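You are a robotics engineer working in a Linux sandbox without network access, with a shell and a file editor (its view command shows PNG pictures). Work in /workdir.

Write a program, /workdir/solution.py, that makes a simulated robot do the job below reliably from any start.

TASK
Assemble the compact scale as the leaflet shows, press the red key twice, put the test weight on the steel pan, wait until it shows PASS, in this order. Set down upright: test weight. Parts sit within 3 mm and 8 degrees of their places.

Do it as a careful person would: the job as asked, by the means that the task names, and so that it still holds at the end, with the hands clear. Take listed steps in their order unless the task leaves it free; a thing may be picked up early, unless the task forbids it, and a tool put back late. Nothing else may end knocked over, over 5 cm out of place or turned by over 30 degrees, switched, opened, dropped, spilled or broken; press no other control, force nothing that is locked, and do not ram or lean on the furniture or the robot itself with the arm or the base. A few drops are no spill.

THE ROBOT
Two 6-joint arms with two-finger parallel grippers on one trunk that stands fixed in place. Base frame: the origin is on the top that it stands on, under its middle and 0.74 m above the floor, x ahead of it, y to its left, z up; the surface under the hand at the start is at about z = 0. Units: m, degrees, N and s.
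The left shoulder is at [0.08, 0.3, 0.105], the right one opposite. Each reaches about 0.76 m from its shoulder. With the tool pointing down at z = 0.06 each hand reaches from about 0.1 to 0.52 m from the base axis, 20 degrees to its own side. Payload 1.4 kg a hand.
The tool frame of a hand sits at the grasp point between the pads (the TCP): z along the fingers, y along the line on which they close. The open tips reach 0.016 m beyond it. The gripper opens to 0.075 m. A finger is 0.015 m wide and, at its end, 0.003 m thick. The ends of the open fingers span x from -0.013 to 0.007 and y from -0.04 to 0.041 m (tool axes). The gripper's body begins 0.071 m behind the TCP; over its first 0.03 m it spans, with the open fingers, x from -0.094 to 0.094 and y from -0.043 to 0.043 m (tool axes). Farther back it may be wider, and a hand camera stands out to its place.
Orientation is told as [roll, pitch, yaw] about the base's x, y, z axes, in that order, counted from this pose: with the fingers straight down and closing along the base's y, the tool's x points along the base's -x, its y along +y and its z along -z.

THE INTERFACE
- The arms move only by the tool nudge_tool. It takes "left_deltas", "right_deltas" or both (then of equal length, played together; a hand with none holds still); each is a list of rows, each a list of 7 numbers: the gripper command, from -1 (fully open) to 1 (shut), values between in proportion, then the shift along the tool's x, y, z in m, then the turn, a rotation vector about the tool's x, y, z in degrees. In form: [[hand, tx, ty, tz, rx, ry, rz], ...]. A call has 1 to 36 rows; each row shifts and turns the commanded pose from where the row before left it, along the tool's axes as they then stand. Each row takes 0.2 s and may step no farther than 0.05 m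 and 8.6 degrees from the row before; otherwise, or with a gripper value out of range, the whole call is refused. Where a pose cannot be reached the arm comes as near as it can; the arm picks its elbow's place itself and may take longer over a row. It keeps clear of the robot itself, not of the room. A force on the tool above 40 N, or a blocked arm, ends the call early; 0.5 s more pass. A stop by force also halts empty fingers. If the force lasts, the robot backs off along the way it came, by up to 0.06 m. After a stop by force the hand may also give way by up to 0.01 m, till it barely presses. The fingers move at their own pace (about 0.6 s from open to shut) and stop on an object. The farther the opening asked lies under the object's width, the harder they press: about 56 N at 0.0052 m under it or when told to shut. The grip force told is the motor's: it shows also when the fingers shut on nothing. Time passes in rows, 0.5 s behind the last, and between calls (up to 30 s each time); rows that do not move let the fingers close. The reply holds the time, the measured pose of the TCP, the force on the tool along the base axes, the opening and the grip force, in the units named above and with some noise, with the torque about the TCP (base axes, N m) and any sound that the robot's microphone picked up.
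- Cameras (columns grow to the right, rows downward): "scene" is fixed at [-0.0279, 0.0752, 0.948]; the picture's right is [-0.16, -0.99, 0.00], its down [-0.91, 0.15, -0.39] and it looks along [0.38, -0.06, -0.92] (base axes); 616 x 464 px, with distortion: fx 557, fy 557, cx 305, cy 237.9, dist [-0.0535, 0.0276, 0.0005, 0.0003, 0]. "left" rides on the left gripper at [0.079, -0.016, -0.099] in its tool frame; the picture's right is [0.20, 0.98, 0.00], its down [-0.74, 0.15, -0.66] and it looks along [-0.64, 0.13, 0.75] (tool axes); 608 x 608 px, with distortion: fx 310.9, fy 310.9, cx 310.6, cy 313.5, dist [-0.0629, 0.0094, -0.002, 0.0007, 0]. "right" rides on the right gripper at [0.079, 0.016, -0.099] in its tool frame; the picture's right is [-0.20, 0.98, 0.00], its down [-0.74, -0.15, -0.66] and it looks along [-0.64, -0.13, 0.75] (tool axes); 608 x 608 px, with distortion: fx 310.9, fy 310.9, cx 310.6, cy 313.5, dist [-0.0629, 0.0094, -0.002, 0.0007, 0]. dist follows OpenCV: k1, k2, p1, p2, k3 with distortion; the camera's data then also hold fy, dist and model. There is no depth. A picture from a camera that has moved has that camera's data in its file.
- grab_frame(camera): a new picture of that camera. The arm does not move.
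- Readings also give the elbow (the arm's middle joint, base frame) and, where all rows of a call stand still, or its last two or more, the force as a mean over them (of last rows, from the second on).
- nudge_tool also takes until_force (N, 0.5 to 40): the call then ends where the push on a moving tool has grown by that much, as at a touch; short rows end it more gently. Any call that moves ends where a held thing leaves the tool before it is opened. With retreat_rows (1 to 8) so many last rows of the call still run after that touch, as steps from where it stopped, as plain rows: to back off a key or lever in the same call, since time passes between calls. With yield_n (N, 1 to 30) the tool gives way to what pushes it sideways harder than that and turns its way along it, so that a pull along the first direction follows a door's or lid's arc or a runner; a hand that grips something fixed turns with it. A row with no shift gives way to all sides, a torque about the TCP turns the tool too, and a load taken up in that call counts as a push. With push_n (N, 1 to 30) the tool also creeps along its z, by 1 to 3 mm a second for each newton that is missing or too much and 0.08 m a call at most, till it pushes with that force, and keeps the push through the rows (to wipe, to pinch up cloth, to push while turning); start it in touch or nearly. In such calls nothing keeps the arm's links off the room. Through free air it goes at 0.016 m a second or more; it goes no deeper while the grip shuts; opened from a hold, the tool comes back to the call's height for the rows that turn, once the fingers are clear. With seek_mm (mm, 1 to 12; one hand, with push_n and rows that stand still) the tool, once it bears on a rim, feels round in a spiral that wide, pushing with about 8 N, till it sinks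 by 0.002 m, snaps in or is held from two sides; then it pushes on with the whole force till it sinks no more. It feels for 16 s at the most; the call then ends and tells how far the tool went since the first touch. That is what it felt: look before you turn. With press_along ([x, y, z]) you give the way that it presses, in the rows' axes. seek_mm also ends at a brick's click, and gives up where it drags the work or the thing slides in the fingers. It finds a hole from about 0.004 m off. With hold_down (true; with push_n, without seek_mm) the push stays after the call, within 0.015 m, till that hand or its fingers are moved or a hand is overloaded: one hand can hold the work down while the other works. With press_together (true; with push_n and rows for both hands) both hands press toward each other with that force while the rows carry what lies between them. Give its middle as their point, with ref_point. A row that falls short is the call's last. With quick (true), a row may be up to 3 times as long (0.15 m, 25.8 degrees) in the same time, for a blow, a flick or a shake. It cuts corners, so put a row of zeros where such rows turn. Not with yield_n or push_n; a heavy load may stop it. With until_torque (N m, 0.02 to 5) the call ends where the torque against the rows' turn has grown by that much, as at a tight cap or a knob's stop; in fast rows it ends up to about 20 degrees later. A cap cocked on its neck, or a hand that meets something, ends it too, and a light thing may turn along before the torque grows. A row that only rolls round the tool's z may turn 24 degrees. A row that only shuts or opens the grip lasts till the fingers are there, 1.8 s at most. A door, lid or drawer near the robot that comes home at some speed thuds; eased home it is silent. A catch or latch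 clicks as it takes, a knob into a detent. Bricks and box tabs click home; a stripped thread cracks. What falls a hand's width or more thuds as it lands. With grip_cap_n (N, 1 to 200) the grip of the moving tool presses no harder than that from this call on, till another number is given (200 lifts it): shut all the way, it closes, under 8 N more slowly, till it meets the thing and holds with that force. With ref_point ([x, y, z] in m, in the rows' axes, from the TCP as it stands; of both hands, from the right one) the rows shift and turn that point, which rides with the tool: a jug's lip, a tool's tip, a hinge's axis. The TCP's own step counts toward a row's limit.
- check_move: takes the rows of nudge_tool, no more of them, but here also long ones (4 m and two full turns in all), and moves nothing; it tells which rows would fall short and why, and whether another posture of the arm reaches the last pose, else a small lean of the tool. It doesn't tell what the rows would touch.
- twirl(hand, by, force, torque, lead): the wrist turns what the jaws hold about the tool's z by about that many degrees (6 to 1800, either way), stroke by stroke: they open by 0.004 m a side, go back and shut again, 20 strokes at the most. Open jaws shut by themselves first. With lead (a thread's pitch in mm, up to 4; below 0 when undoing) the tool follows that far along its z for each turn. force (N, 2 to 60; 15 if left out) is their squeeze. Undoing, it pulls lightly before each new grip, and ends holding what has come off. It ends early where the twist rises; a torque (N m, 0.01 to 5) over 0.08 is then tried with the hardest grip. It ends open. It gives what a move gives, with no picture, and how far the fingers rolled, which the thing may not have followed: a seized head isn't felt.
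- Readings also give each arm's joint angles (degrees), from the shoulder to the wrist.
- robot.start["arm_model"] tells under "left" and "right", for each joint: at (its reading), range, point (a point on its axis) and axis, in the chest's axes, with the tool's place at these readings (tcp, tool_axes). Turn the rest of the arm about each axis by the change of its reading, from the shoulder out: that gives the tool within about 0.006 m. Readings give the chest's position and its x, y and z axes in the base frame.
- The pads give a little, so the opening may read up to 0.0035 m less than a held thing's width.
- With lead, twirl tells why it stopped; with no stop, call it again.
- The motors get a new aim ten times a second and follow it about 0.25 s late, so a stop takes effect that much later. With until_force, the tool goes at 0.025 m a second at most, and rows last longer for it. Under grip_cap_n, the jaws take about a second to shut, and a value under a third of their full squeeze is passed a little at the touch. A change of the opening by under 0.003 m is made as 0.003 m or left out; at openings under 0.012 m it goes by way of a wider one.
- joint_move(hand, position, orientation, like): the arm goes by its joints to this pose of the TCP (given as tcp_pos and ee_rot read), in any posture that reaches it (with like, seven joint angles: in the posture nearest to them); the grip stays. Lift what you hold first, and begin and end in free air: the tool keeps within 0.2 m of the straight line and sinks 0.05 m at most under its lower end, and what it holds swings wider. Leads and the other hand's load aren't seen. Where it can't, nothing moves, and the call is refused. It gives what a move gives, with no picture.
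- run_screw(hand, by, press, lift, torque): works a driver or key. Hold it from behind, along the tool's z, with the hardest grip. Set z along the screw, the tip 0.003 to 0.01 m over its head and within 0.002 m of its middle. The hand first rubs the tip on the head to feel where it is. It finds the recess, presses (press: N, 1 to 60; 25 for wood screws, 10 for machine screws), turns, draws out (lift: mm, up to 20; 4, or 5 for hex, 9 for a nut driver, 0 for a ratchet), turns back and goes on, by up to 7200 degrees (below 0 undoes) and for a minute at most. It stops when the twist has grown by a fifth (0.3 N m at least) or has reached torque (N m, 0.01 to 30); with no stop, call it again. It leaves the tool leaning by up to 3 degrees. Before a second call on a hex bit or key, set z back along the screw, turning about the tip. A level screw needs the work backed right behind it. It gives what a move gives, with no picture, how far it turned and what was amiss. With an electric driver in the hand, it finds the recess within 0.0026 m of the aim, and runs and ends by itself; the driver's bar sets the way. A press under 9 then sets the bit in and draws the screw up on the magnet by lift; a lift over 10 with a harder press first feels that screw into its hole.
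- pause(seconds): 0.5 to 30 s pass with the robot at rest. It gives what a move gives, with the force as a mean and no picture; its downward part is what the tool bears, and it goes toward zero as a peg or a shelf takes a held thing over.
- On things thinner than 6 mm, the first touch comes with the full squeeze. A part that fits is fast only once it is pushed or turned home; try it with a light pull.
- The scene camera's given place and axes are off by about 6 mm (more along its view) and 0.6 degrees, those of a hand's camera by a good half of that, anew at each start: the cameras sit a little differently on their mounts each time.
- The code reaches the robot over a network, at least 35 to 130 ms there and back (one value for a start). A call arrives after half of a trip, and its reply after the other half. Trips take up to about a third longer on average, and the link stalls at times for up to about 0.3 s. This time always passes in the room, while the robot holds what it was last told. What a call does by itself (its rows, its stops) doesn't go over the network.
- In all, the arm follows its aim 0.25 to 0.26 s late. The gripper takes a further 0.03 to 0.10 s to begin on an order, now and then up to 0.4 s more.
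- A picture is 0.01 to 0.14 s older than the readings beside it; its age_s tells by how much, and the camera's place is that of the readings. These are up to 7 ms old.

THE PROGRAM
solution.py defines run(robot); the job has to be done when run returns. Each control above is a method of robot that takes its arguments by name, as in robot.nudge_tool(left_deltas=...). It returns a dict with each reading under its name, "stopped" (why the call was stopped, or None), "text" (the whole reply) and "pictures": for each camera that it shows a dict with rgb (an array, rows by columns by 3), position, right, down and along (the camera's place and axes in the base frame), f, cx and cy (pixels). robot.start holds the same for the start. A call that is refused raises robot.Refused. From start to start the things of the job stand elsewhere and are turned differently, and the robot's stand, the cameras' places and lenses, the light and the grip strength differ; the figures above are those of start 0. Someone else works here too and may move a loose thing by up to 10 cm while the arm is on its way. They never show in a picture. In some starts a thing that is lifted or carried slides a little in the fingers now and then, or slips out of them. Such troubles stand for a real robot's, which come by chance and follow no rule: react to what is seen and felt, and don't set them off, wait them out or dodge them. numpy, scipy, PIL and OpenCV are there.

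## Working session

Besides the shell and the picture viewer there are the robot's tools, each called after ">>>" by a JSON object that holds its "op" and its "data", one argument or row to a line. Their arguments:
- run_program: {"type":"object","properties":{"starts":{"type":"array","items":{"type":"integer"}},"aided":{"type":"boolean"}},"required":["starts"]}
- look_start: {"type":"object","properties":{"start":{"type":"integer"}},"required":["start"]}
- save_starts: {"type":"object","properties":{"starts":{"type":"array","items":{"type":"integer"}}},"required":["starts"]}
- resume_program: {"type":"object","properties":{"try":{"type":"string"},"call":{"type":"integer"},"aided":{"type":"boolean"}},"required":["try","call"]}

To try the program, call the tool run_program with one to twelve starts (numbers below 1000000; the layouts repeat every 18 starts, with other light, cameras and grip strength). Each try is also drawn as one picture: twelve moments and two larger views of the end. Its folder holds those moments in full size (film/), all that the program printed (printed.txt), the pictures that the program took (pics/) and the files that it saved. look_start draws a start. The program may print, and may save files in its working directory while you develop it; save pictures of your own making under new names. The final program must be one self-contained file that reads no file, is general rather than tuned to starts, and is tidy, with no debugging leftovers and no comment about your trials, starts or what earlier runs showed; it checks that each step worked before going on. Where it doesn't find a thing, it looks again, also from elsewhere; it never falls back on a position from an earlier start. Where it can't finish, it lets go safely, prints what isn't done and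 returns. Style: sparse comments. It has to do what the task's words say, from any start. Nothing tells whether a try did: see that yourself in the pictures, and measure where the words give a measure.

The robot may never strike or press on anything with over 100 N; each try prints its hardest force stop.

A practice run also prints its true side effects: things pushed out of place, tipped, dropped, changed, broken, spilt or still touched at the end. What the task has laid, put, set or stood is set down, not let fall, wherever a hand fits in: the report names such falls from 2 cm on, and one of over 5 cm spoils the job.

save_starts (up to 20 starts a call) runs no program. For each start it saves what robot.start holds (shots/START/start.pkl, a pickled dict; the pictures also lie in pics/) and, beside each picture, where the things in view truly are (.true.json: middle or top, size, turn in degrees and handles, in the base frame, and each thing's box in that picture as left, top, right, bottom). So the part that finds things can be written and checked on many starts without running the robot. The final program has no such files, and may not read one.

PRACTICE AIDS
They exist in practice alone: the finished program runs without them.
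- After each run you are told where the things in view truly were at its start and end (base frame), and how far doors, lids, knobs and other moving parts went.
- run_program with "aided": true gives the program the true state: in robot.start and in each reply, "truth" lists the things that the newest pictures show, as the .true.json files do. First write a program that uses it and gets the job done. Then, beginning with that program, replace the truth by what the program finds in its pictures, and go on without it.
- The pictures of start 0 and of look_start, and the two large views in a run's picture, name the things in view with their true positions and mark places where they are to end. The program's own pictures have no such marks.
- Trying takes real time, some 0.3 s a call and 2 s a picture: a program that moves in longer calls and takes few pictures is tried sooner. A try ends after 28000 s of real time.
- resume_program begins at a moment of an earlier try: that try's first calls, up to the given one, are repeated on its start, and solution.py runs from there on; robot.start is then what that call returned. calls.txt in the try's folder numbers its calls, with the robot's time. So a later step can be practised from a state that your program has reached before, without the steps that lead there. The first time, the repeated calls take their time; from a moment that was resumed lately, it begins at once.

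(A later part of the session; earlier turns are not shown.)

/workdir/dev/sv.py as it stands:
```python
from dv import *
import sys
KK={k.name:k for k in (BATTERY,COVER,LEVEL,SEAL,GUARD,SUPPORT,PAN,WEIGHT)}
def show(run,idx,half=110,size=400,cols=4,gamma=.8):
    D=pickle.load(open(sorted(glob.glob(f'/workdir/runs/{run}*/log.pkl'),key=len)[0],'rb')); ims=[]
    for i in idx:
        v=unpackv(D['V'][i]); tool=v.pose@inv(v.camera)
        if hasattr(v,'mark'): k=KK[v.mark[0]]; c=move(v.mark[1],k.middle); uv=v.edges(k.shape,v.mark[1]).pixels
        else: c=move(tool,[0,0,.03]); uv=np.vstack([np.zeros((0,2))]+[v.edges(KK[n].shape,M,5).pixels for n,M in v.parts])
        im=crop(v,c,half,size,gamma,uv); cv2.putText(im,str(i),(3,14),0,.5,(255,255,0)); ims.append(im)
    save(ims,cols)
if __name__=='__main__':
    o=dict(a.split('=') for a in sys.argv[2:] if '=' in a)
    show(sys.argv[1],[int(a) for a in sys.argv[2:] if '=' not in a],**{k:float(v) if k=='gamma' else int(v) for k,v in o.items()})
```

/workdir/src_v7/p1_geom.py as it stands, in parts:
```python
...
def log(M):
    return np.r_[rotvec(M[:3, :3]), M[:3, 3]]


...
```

```bash
cd /workdir; for d in runs/044*; do echo == $d; grep "MODE\|tamp\|push\|SEATED\|within\|release\|ASTRAY\|PLAN\|!!" $d/log.txt | cut -c1-130 | cut -d' ' -f3-; done
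```

```text
== runs/044_start59
MODE 0
PLAN bubble level left 6.53 True 16.00 14.00 [12.2 107.8 29.5] [0.5 0.0 -0.8]
PLAN bubble level left 7.57 True 16.00 14.00 [-98.1 -94.1 28.2] [0.4 0.0 -0.9]
ASTRAY the bubble level is not where it was
PLAN bubble level right 0.13 False 16.00 14.00 [-21.5 -42.0 48.7] [-0.0 -0.0 -1.0]
within 6.50 [0.6 -0.0 2.0] [0.1 -0.9 0.0] [1.5 -0.2 0.8] 
push 3 [0.8 -0.3 0.5] [-0.0 -1.0 0.0] [0.8 1.0 2.2] 
within 4.00 [0.6 -0.2 0.9] [0.0 -1.5 0.0] [0.9 -1.0 1.0] 
release 1.90 1.90 29.70
SEATED bubble level 0.70 [0.1 -0.3 1.1] [-1.3 0.5 0.0] 0.70 [0.1 -0.3 1.3] err[0.1 -0.3 0.3] tilt 0
tamp 4 [1.1 -1.4 -6.2] [-2.1 -1.9 4.5] 
tamp 6 [1.0 -1.6 -6.5] [0.1 -0.4 7.7] 
tamp 8 [1.0 -1.6 -6.8] [1.4 0.6 9.9] 
tamp 10 [1.1 -1.8 -7.1] [1.6 1.4 12.2] 
tamp 12 [0.4 -1.7 -7.6] [-2.1 -2.0 11.1] 
tamp 14 [0.5 -1.4 -8.8] [-0.8 -0.7 13.0] snap
SEATED bubble level 0.66 [-0.2 0.1 0.3] [0.7 1.6 0.0] 0.67 [-0.3 0.1 0.4] err[-0.2 0.1 0.5] tilt 0
== runs/044_start62
MODE 1
PLAN bubble level left 0.38 False 16.00 14.00 [-23.2 -42.0 48.6] [0.1 -0.0 -1.0]
within 6.50 [-0.1 -0.2 2.4] [-0.2 -0.7 0.0] [-0.1 0.6 0.4] 
push 4 [0.2 0.4 1.7] [0.0 -0.8 0.0] [-0.9 1.2 3.2] 
push 6 [0.3 0.7 1.3] [0.0 -0.9 0.0] [-0.1 -0.6 6.7] 
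push 8 [0.2 0.7 0.6] [0.1 -0.8 0.0] [0.1 0.1 8.1] 
push 10 [0.3 0.9 0.3] [0.2 -0.8 0.0] [0.1 -0.3 11.1] 
push 12 [0.3 0.8 0.1] [0.2 -0.8 0.0] [-0.1 -0.2 13.6] 
push 14 [0.2 1.0 -1.1] [0.3 -0.7 0.0] [0.8 -2.2 15.3] snap
release 2.22 2.21 29.70
SEATED bubble level 0.68 [0.2 0.0 0.7] [0.3 -0.6 0.0] 0.68 [0.1 0.1 0.8] err[0.2 0.0 0.9] tilt 0
== runs/044_start64
MODE 0
PLAN bubble level left 0.38 False 16.00 14.00 [-22.0 -40.8 48.6] [0.1 0.0 -1.0]
within 6.50 [-0.2 -0.6 0.7] [-1.0 -0.1 0.0] [0.7 -0.6 1.6] 
push 3 [-0.2 -0.4 0.4] [-1.0 -0.1 0.0] [1.0 -2.1 4.3] 
within 4.00 [-0.2 -0.6 0.8] [-1.3 -0.2 0.0] [0.4 -0.6 2.0] 
release 3.20 3.18 30.40
SEATED bubble level 0.70 [-0.1 0.1 1.3] [-0.9 0.8 0.0] 0.67 [-0.1 0.1 1.6] err[-0.1 0.1 0.5] tilt 0
tamp 4 [-2.2 -2.2 -6.3] [0.2 1.4 6.4] 
tamp 6 [-2.5 -2.6 -6.6] [0.6 0.6 8.3] 
tamp 8 [-2.7 -2.9 -7.2] [0.0 -1.4 9.6] 
tamp 10 [-2.8 -3.2 -7.4] [-0.5 -0.9 10.3] 
tamp 12 [-2.8 -3.3 -8.0] [-0.4 0.7 12.7] 
tamp 14 [-3.2 -4.1 -8.9] [-1.8 -1.2 14.1] snap
SEATED bubble level 0.72 [0.1 -0.1 0.1] [-1.0 0.4 0.0] 0.73 [0.1 -0.2 0.1] err[0.1 -0.1 0.3] tilt 0
== runs/044_start65
MODE 0
PLAN bubble level right 0.74 False 16.00 14.00 [-22.6 -39.8 48.5] [0.1 -0.1 -1.0]
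within 6.50 [0.7 -0.1 3.3] [0.2 -0.1 0.0] [0.6 1.0 3.2] 
push 3 [-0.4 0.5 0.1] [0.4 0.2 0.0] [-0.1 -0.8 4.3] 
within 4.00 [-0.3 0.3 0.5] [0.5 0.1 0.0] [0.1 0.8 1.4] 
release 3.80 3.79 29.50
SEATED bubble level 0.70 [-0.0 -0.1 1.0] [-0.5 0.3 0.0] 0.70 [-0.1 -0.1 1.2] err[-0.0 -0.1 0.2] tilt 0
tamp 4 [-1.6 2.4 -6.4] [2.5 0.0 5.1] 
tamp 6 [-1.8 2.4 -6.6] [0.4 0.4 7.3] 
tamp 8 [-1.8 2.4 -6.7] [-1.4 -0.6 8.8] 
tamp 10 [-1.7 2.6 -7.0] [0.1 -0.9 9.8] 
tamp 12 [-1.7 2.8 -7.2] [-1.2 -0.2 12.3] 
tamp 14 [-1.5 2.5 -8.3] [0.1 -0.3 13.4] snap
SEATED bubble level 0.64 [-0.3 -0.2 0.6] [-1.4 1.6 0.0] 0.65 [-0.3 -0.1 0.8] err[-0.3 -0.2 0.8] tilt 0
== runs/044_start66
MODE 0
PLAN bubble level left 0.23 False 16.00 14.00 [-21.5 -42.0 48.7] [-0.0 -0.0 -1.0]
within 6.50 [0.2 0.3 1.4] [-0.4 -0.9 -0.0] [1.0 -0.8 1.8] 
push 3 [0.6 0.5 1.0] [-0.3 -1.0 -0.0] [0.7 -1.7 5.1] 
within 4.00 [0.2 0.4 1.2] [-0.7 -1.3 -0.0] [3.2 -4.6 4.0] 
release 3.55 3.51 29.50
SEATED bubble level 0.79 [0.2 0.3 1.5] [-0.1 0.3 0.0] 0.79 [0.1 0.3 1.7] err[0.2 0.3 0.7] tilt 0
tamp 4 [0.0 2.2 -7.1] [-0.3 -0.3 5.0] 
tamp 6 [0.1 2.2 -7.5] [-0.8 1.5 6.2] 
tamp 8 [0.2 2.2 -7.9] [-1.2 1.1 8.2] 
tamp 10 [0.3 2.2 -8.1] [0.4 -1.0 10.9] 
tamp 12 [0.4 2.2 -8.5] [-0.7 0.5 11.4] 
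tamp 14 [0.4 2.2 -9.6] [-1.1 -0.2 17.1] snap
SEATED bubble level 0.77 [-0.1 -0.1 0.5] [-1.1 0.3 0.0] 0.77 [-0.1 -0.1 0.6] err[-0.1 -0.1 0.7] tilt 0
== runs/044_start67
MODE 1
PLAN bubble level left 0.13 False 16.00 14.00 [-21.5 -42.0 48.7] [-0.0 -0.0 -1.0]
within 6.50 [0.3 -0.3 1.4] [-0.5 -0.7 0.0] [1.5 -1.5 0.6] 
push 4 [0.6 0.3 -0.1] [-0.5 -1.0 0.0] [1.8 -1.9 4.6] 
push 6 [0.7 0.2 -1.0] [-0.5 -1.0 0.0] [1.8 -0.8 9.0] 
push 8 [0.7 0.5 -1.3] [-0.4 -1.0 0.0] [-0.1 -1.1 11.2] 
push 10 [0.7 0.5 -1.6] [-0.5 -1.1 0.0] [-1.0 0.1 11.8] 
push 12 [0.8 0.8 -2.5] [-0.5 -1.2 0.0] [0.5 -0.4 12.1] snap
release 0.58 0.53 29.70
SEATED bubble level 0.65 [-0.2 -0.3 0.5] [-1.3 1.6 0.0] 0.66 [-0.3 -0.3 0.5] err[-0.2 -0.3 0.7] tilt 0
== runs/044_start68
MODE 0
PLAN bubble level right 0.13 False 16.00 14.00 [-21.5 -42.0 48.7] [-0.0 -0.0 -1.0]
within 6.50 [0.3 -0.1 1.4] [0.1 -1.2 -0.0] [0.4 0.1 0.6] 
push 3 [0.7 -0.1 0.5] [0.1 -1.4 -0.0] [-0.2 -0.6 3.6] 
within 4.00 [0.4 0.0 0.7] [0.1 -0.9 -0.0] [3.6 1.4 1.5] 
release 1.49 1.48 29.60
SEATED bubble level 0.77 [0.0 0.3 1.1] [0.3 0.4 0.0] 0.78 [-0.0 0.3 1.3] err[0.0 0.3 0.3] tilt 0
tamp 4 [0.3 0.3 -6.6] [-0.6 1.6 6.3] 
tamp 6 [0.3 0.3 -6.7] [0.0 1.0 6.8] 
tamp 8 [0.8 0.1 -7.0] [4.4 2.8 9.6] 
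tamp 10 [0.6 0.3 -7.4] [-0.1 0.1 10.6] 
tamp 12 [0.5 -0.0 -7.6] [0.4 -0.9 12.4] 
tamp 14 [0.8 0.1 -8.7] [-2.0 -0.9 14.2] snap
SEATED bubble level 0.71 [0.0 -0.1 0.4] [-0.8 0.5 0.0] 0.71 [-0.0 -0.1 0.5] err[0.0 -0.1 0.6] tilt 0
== runs/044_start69
MODE 1
PLAN bubble level right 0.99 False 16.00 14.00 [-22.0 -39.8 48.5] [0.1 -0.1 -1.0]
within 6.50 [-0.2 -0.2 1.4] [-0.0 -0.2 -0.0] [0.2 -0.2 -0.1] 
push 4 [-0.0 0.6 0.5] [0.2 -0.1 -0.0] [1.0 1.0 4.9] 
push 6 [-0.4 1.1 0.1] [0.3 -0.0 -0.0] [-0.4 -0.5 7.5] 
push 8 [-0.3 1.2 -0.3] [0.3 -0.0 -0.0] [0.5 0.3 8.4] 
push 10 [-0.4 1.5 -0.6] [0.3 -0.0 -0.0] [0.9 -0.1 10.6] 
push 12 [-0.9 1.6 -1.0] [0.4 0.1 -0.0] [-1.1 0.0 12.4] 
push 14 [-0.3 1.8 -2.1] [0.3 0.1 -0.0] [0.8 -0.1 13.0] snap
release -0.60 -0.60 29.70
SEATED bubble level 0.65 [-0.1 -0.1 0.4] [-0.2 0.8 0.0] 0.65 [-0.1 -0.0 0.4] err[-0.1 -0.1 0.6] tilt 0
```

```bash
cd /workdir && grep -v "align\|cal " runs/044_start59/log.txt | sed -n 8,60p | cut -c1-170; python3 - <<'E'
import pickle,numpy as np
L=pickle.load(open('/workdir/runs/044_start59/log.pkl','rb'))
last={}
for i,v in enumerate(L['V']):
    for t in v['truth'] or []:
        if t['name'] in('test weight','bubble level'):
            c=np.round((np.array(t['centre'])-L['S'])*1e3)
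            if t['name'] not in last or np.abs(c-last[t['name']]).max()>1.5: print(i,v['call'],t['name'],c,t['tilt']); last[t['name']]=c
E
```

```text
c62 v19 found bubble level 0.77 err[-0.8 -0.1 0.4] tilt 90
c62 v19 found test weight 0.66 err[-0.1 -0.0 0.6] tilt 0
c62 v19 MODE 0
c70 v21 inspect bubble level 0.99 104 [-0.1 0.1 -0.0] err[-0.9 -0.0 0.4] tilt 90
c70 v21 inspect test weight 0.60 227 [0.2 -1.0 0.2] err[0.1 -1.0 0.8] tilt 0
c70 v21 PLAN bubble level left 6.53 True 16.00 14.00 [12.2 107.8 29.5] [0.5 0.0 -0.8]
c72 v21 PLAN bubble level left 7.57 True 16.00 14.00 [-98.1 -94.1 28.2] [0.4 0.0 -0.9]
c79 v22 hover True 0.94 68 [0.0 -0.1 0.2] [0.6 -0.1 -1.6]
c80 v22 down [0.0 0.0 0.1 0.5 0.1 0.8]
c82 v22 shut 14.60 16.00 30.30
c85 v24 held True 0.86 1.00 32 [0.0 0.6 0.0 0.0 0.0 0.1] 14.60 err[-0.9 0.3 0.7] tilt 90
c88 v25 held True 0.95 0.94 31 [0.0 0.3 0.0 -0.1 -0.0 -0.2] 14.60 err[0.2 -0.4 1.5] tilt 21
c91 v25 aside [-92.0 -94.0 12.0]
c101 v27 inspect pan support 0.70 108 [0.9 -0.8 -1.8] err[1.0 -1.0 -0.2] tilt 0
c101 v27 inspect bubble level 0.00 0 [-0.9 -0.7 1.1] err[-81.9 -5.7 0.6] tilt 0
c101 v27 ASTRAY the bubble level is not where it was
c135 v37 found battery 0.95 err[-0.1 0.2 0.6] tilt 0
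c135 v37 found battery 0.94 err[-0.3 -0.1 0.8] tilt 146
c135 v37 found pan guard 0.92 err[0.5 -0.3 0.6] tilt 0
c135 v37 found dust seal 0.87 err[-0.5 0.0 -0.1] tilt 23
c135 v37 found pan support 0.84 err[-0.2 -0.2 1.5] tilt 0
c135 v37 found battery cover 0.93 err[0.5 1.1 -0.3] tilt 10
c135 v37 found steel pan 0.98 err[-0.1 -0.1 -0.0] tilt 0
c135 v37 found test weight 0.65 err[0.8 -0.5 0.1] tilt 0
c135 v37 flat bubble level 0.78 err[0.4 0.3 0.3] tilt 0
c147 v41 search [-92.0 -94.0 30.0] 4
c159 v45 search [-10.6 -88.7 30.0] 4
c159 v45 found bubble level 0.93 err[0.7 0.1 0.1] tilt 0
c165 v47 inspect pan support 0.92 262 [0.2 -0.2 -0.7] err[0.1 -0.4 0.8] tilt 0
c165 v47 inspect steel pan 0.97 84 [0.3 -0.2 -0.0] err[0.1 -0.4 -0.0] tilt 0
c165 v47 inspect test weight 0.69 165 [-0.2 1.3 1.3] err[0.6 0.8 1.4] tilt 0
c165 v47 inspect bubble level 0.86 118 [-0.1 -0.2 -0.3] err[0.6 -0.1 -0.2] tilt 0
c165 v47 PLAN bubble level right 0.13 False 16.00 14.00 [-21.5 -42.0 48.7] [-0.0 -0.0 -1.0]
c171 v48 hover True 0.86 59 [0.0 0.4 -0.1] [-0.8 -0.8 0.1]
c172 v48 down [-0.0 -0.0 -0.0 0.0 -0.1 -0.6]
c174 v48 shut 14.60 16.00 31.00
c177 v50 held True 0.89 0.94 33 [0.0 -0.0 0.0 -0.0 0.0 -0.0] 14.60 err[-0.1 0.4 0.3] tilt 0
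c181 v51 held True 0.94 0.94 33 [0.1 -0.8 -0.0 -0.1 -0.0 -0.4] 14.60 err[0.5 0.1 -0.2] tilt 0
c181 v51 off [-1.5 0.1 -0.7] [-0.1 1.2 -0.0]
c183 v52 held True 0.93 0.83 29 [-0.0 0.0 0.0 0.0 0.1 -0.2] 14.60 err[0.6 -0.0 0.2] tilt 2
c183 v52 within 6.50 [0.6 -0.0 2.0] [0.1 -0.9 0.0] [1.5 -0.2 0.8] 
c184 v52 push 3 [0.8 -0.3 0.5] [-0.0 -1.0 0.0] [0.8 1.0 2.2] 
c186 v53 held True 0.93 0.60 21 [-0.0 0.5 0.0 0.0 0.1 -0.1] 14.60 err[0.6 -0.2 0.1] tilt 2
c186 v53 within 4.00 [0.6 -0.2 0.9] [0.0 -1.5 0.0] [0.9 -1.0 1.0] 
c188 v53 release 1.90 1.90 29.70
c194 v55 SEATED bubble level 0.70 [0.1 -0.3 1.1] [-1.3 0.5 0.0] 0.70 [0.1 -0.3 1.3] err[0.1 -0.3 0.3] tilt 0
c200 v56 tamp 4 [1.1 -1.4 -6.2] [-2.1 -1.9 4.5] 
c201 v56 tamp 6 [1.0 -1.6 -6.5] [0.1 -0.4 7.7] 
c202 v56 tamp 8 [1.0 -1.6 -6.8] [1.4 0.6 9.9] 
c203 v56 tamp 10 [1.1 -1.8 -7.1] [1.6 1.4 12.2] 
c204 v56 tamp 12 [0.4 -1.7 -7.6] [-2.1 -2.0 11.1] 
c205 v56 tamp 14 [0.5 -1.4 -8.8] [-0.8 -0.7 13.0] snap
c207 v56 DONE bubble level
0 3 bubble level [-154.  -84.    8.] 90
0 3 test weight [ -95. -147.   42.] 0
24 85 bubble level [-154.  -85.   33.] 90
25 88 bubble level [-89. -91.  33.] 21
26 98 bubble level [-11. -89.  17.] 0
26 98 test weight [ -93. -154.   42.] 0
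50 177 bubble level [-10. -89.  40.] 0
51 181 bubble level [-24. -42.  41.] 0
52 183 bubble level [-22. -42.  33.] 2
57 212 bubble level [-22. -42.  31.] 0
```

```bash
cd /workdir && cat src/p6_terrain.py && cd dev && python3 sv.py ../runs/044_start59 25 26 half=300 size=600 cols=2 2>&1 | tail -2; sed -n 85,100p ../runs/044_start59/calls.txt; ls ../runs/044_start59/film
```

```text
# ---------------------------------------------------------------- free space

class Terrain:
    """Heights of all that stands on the table, in cells of one millimetre."""

    CORNER, CELLS = np.array([-0.5, -0.7]), (900, 1400)
    WIDENINGS = (1, 3, 9)

    def __init__(self, solids):
        self.heights = np.zeros(self.CELLS, np.float32)
        for corners in sorted(solids, key=lambda c: c[:, 2].max()):
            hull = cv2.convexHull(((corners[:, :2] - self.CORNER)[:, ::-1] * 8 / MM).round().astype(np.int32))
            cv2.fillConvexPoly(self.heights, hull, float(corners[:, 2].max()), cv2.LINE_8, 3)
        self.widened = [cv2.dilate(self.heights, disc(r)) for r in self.WIDENINGS]

    def cells(self, points):
        index = np.clip((points[..., :2] - self.CORNER) / MM + 0.5, 0, np.array(self.CELLS) - 1).astype(int)
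        return index[..., 0], index[..., 1]

    def gaps(self, poses, points):
        """For each pose and each widening, how high the lowest of the points stays."""
        gaps = [np.zeros((0, len(self.widened)))]
        for first in range(0, len(poses), 500):
            M = poses[first:first + 500]
            placed = points @ M[:, :3, :3].transpose(0, 2, 1) + M[:, None, :3, 3]
            cells = self.cells(placed)
            gaps.append(np.stack([(placed[..., 2] - heights[cells]).min(1) for heights in self.widened], 1))
        return np.vstack(gaps)

    def risk(self, poses, points):
        gaps = self.gaps(poses, points)
        return np.where((gaps[:, 0] < 0.3 * MM) | (gaps[:, 2] < -0.07), np.inf, (gaps[:, 1:] < 0.3 * MM) @ [2.0, 0.7])


def disc(radius):
    return cv2.getStructuringElement(cv2.MORPH_ELLIPSE, (2 * radius + 1, 2 * radius + 1))


def leanings(tilts, step):
    """Rotations by the given angles about level axes, all round."""
    axes = circle(1, 360 // step)
    return [np.eye(3)] + [rot([*axis * tilt * DEG, 0]) for tilt in tilts for axis in axes]


def strain(arm, tools):
    """How near its limits, or the other arm, the arm is at each tool pose; infinite out of reach."""
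    q = arm.joints(tools)
    margin = arm.chain.margin(q) / DEG
    stretch = np.nan_to_num(q[..., 2] / DEG)
    outermost = np.array([[0, 0, 0, 1], [*arm.mount[:3, 3], 1], [*arm.chain.wrist, 1]])
    across = (tools[..., 1, :] @ outermost.T * -np.sign(arm.foot[1, 3])).max(-1)
    cost = np.maximum(0, 1 - margin / 10) + (margin < 4) + np.maximum(0, 2.2 - stretch / 30) + np.maximum(0, across - 0.13) / 0.03
    return np.where((margin > 2) & (stretch > 22) & (across < 0.2), cost, np.inf)


def raised(arm, M, height):
    """Joint angles above the pose M, leaning outward and drawing in no more than needed."""
    out = unit((M[:3, 3] - arm.foot[:3, 3]) * [1, 1, 0])
    options = sorted(itertools.product(range(0, 45, 4), np.arange(0, 0.15, 0.02)), key=lambda o: o[0] + 250 * o[1])
    tools = np.array([pose(rot(np.cross(out, Z) * lean * DEG) @ M[:3, :3], M[:3, 3] + height * Z - pull * out)
                      for lean, pull in options])
    q = arm.joints(tools)
    good = np.flatnonzero(arm.chain.margin(q) > 1.5 * DEG)
    return q[good[0]] if len(good) else None


def route(arm, goal, terrain, points):
    """Joint angles that lead to the goal with the tool's points well above the terrain, or None."""
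    start = arm.tool
    needed = min(arm.headroom + 5 * MM, *terrain.gaps(np.array([start, goal]), points)[:, 2] - 3 * MM)
    low = min(start[2, 3], goal[2, 3])
    for detour, rise in itertools.product((0, 0.03, 0.07), (0, 0.025, 0.05, 0.08, 0.12)):
        stops = [shift(X * np.clip(-0.05 - M[0, 3], -detour, detour)) @ M for M in (start, goal)]
        way = [raised(arm, M, max(0, low + rise - M[2, 3])) for M in stops] + [arm.joints(goal)]
        if any(q is None for q in way):
            continue
        path = [np.linspace(a, b, int(np.abs(b - a).max() / DEG / 1.2) + 2) for a, b in zip([arm.q] + way, way)]
        up, along, down = (terrain.gaps(np.array([arm.fix @ arm.place(q) for q in leg]), points).min(0) for leg in path)
        if min(up[1], down[1]) >= needed and along[2] >= max(needed, arm.headroom) and arm.allows(way):
            return way
    return None


def vantages(arm, point, distance, terrain, earlier=(), slant=15):
    """Tool poses, best first, from which the camera sees the point from a new direction."""
    ray = arm.camera[:3, :3] @ unit(np.array([0, -0.42, 1]))
    R = np.array([lean @ rot(Z * yaw * DEG) @ DOWN for lean in leanings((15, 30), 45) for yaw in range(0, 360, 20)])
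    sights = R @ ray
    tools = np.tile(np.eye(4), (len(R), 1, 1))
    tools[:, :3, :3], tools[:, :3, 3] = R, point - distance * sights - R @ arm.camera[:3, 3]
    cost = strain(arm, tools) + ((np.arccos(-sights[:, 2]) / DEG - slant) / 12) ** 2 + 5 * (1 + R[:, 2, 2])
    cost += np.nan_to_num(np.abs(arm.joints(tools) - arm.q).max(1)) / 2
    for view in earlier:
        apart = np.arccos(np.clip(sights @ unit(point - view.pose[:3, 3]), -1, 1))
        turned = np.arccos(np.clip(R @ arm.camera[:3, 0] @ view.pose[:3, 0], -1, 1))
        cost += 6 * np.maximum(0, 1 - apart / (45 * DEG)) + 2 * np.maximum(0, 1 - turned / (60 * DEG))
    cost[terrain.gaps(tools, skin(arm.opening, arm.side))[:, 2] < 12 * MM] = np.inf
    return [tools[k] for k in np.argsort(cost)[:40:4] if np.isfinite(cost[k])]

85 163.4 s grab_frame
86 164.6 s check_move
87 172.0 s nudge_tool
88 172.2 s grab_frame
89 174.2 s nudge_tool
90 175.7 s nudge_tool
91 176.7 s nudge_tool
92 177.8 s nudge_tool
93 179.4 s nudge_tool
94 180.0 s check_move
95 186.5 s nudge_tool
96 186.7 s check_move
97 189.7 s nudge_tool
98 189.9 s grab_frame
99 190.3 s check_move
100 195.3 s nudge_tool
00_0s.png
01_22s.png
02_43s.png
03_68s.png
04_87s.png
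05_136s.png
06_163s.png
07_202s.png
08_240s.png
09_311s.png
10_384s.png
11_437s.png
```

```bash
cd /workdir && cat > solution.py <<'E'
def run(robot):
    for cam in ('scene','left'):
        f = robot.grab_frame(camera=cam)
    print([(t['name'],t['centre']) for t in f['truth'] if 'level' in t['name'] or 'weight' in t['name']])
E
```

```text
(no output)
```

>>> {"op": "resume_program", "data": {
  "try": "044_start59",
  "call": 93,
  "aided": true
}}

```text
start 59: the program ran to its end; ended at 180 s after 2 calls; force stops 0; side effects: none; picture: runs/045_start59/film.png
truly, at the start (base frame, m): dust seal middle [0.174, 0.154, 0.01], turned -118.0 degrees; steel pan middle [0.42, -0.124, 0.014], turned 51.0 degrees; pan guard middle [0.424, -0.235, 0.018], turned 162.0 degrees; penlight battery middle [0.246, 0.311, 0.007], turned -48.0 degrees; penlight battery middle [0.251, 0.208, 0.016], turned 55.0 degrees; battery cover middle [0.351, 0.277, 0.015], turned -29.0 degrees; bubble level middle [0.164, -0.082, 0.008], turned -88.0 degrees; pan support middle [0.31, -0.196, 0.016], turned 5.0 degrees; red key middle [0.255, -0.032, 0.031], slid to -0.0 (shut 0.0, open 0.002); test weight middle [0.223, -0.145, 0.042], turned -74.0 degrees; steel pan top [0.42, -0.124, 0.019], turned 51.0 degrees; compact scale middle [0.318, 0.002, 0.03], turned -90.0 degrees; leaflet middle [0.581, 0.071, 0.133], turned -91.0 degrees; scale job board middle [0.318, 0.002, 0.012], turned -90.0 degrees; grey key middle [0.232, -0.032, 0.031], slid to -0.0 (shut 0.0, open 0.002)
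truly, at the end (base frame, m): steel pan middle [0.42, -0.124, 0.014], turned 51.0 degrees; pan guard middle [0.424, -0.235, 0.018], turned 162.0 degrees; penlight battery middle [0.246, 0.311, 0.007], turned -48.0 degrees; penlight battery middle [0.251, 0.208, 0.016], turned 55.0 degrees; battery cover middle [0.351, 0.277, 0.015], turned -29.0 degrees; bubble level middle [0.225, -0.094, 0.017], turned 161.0 degrees; pan support middle [0.31, -0.196, 0.016], turned 5.0 degrees; red key middle [0.255, -0.032, 0.031], slid to -0.0 (shut 0.0, open 0.002); test weight middle [0.223, -0.145, 0.042], turned -74.0 degrees; steel pan top [0.42, -0.124, 0.019], turned 51.0 degrees; compact scale middle [0.318, 0.002, 0.03], turned -90.0 degrees; grey key middle [0.232, -0.032, 0.031], slid to -0.0 (shut 0.0, open 0.002); scale job board middle [0.318, 0.002, 0.012], turned -90.0 degrees; leaflet middle [0.581, 0.071, 0.133], turned -91.0 degrees
truly, parts that move: red key slides from 0 (shut) to 2 (open) mm: -0 at the start, -0 to -0 on the way, -0 at the end; grey key slides from 0 (shut) to 2 (open) mm: -0 at the start, -0 to -0 on the way, -0 at the end
[('bubble level', [0.225, -0.094, 0.017]), ('test weight', [0.223, -0.145, 0.042])]
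```

>>> {"op": "resume_program", "data": {
  "try": "044_start59",
  "call": 95,
  "aided": true
}}

```text
start 59: the program ran to its end; ended at 187 s after 2 calls; force stops 0; side effects: none; picture: runs/046_start59/film.png
truly, at the start (base frame, m): dust seal middle [0.174, 0.154, 0.01], turned -118.0 degrees; steel pan middle [0.42, -0.124, 0.014], turned 51.0 degrees; pan guard middle [0.424, -0.235, 0.018], turned 162.0 degrees; penlight battery middle [0.246, 0.311, 0.007], turned -48.0 degrees; penlight battery middle [0.251, 0.208, 0.016], turned 55.0 degrees; battery cover middle [0.351, 0.277, 0.015], turned -29.0 degrees; bubble level middle [0.164, -0.082, 0.008], turned -88.0 degrees; pan support middle [0.31, -0.196, 0.016], turned 5.0 degrees; red key middle [0.255, -0.032, 0.031], slid to -0.0 (shut 0.0, open 0.002); test weight middle [0.223, -0.145, 0.042], turned -74.0 degrees; steel pan top [0.42, -0.124, 0.019], turned 51.0 degrees; compact scale middle [0.318, 0.002, 0.03], turned -90.0 degrees; leaflet middle [0.581, 0.071, 0.133], turned -91.0 degrees; scale job board middle [0.318, 0.002, 0.012], turned -90.0 degrees; grey key middle [0.232, -0.032, 0.031], slid to -0.0 (shut 0.0, open 0.002)
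truly, at the end (base frame, m): dust seal middle [0.174, 0.154, 0.01], turned -118.0 degrees; steel pan middle [0.42, -0.124, 0.014], turned 51.0 degrees; pan guard middle [0.424, -0.235, 0.018], turned 162.0 degrees; penlight battery middle [0.246, 0.311, 0.007], turned -48.0 degrees; penlight battery middle [0.251, 0.208, 0.016], turned 55.0 degrees; battery cover middle [0.351, 0.277, 0.015], turned -29.0 degrees; bubble level middle [0.225, -0.094, 0.017], turned 161.0 degrees; pan support middle [0.31, -0.196, 0.016], turned 6.0 degrees; red key middle [0.255, -0.032, 0.031], slid to -0.0 (shut 0.0, open 0.002); test weight middle [0.225, -0.152, 0.042], turned -73.0 degrees; steel pan top [0.42, -0.124, 0.019], turned 51.0 degrees; compact scale middle [0.318, 0.002, 0.03], turned -90.0 degrees; leaflet middle [0.581, 0.071, 0.133], turned -91.0 degrees; scale job board middle [0.318, 0.002, 0.012], turned -90.0 degrees; grey key middle [0.232, -0.032, 0.031], slid to -0.0 (shut 0.0, open 0.002); duster middle [0.568, 0.702, 0.021], its own corners [[0.507, 0.675, 0.001], [0.473, 0.751, 0.004], [0.582, 0.651, 0.042], [0.623, 0.618, 0.001]], 21% lying open
truly, parts that move: red key slides from 0 (shut) to 2 (open) mm: -0 at the start, -0 to -0 on the way, -0 at the end; grey key slides from 0 (shut) to 2 (open) mm: -0 at the start, -0 to -0 on the way, -0 at the end
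[('bubble level', [0.225, -0.094, 0.017]), ('test weight', [0.225, -0.152, 0.042])]
```

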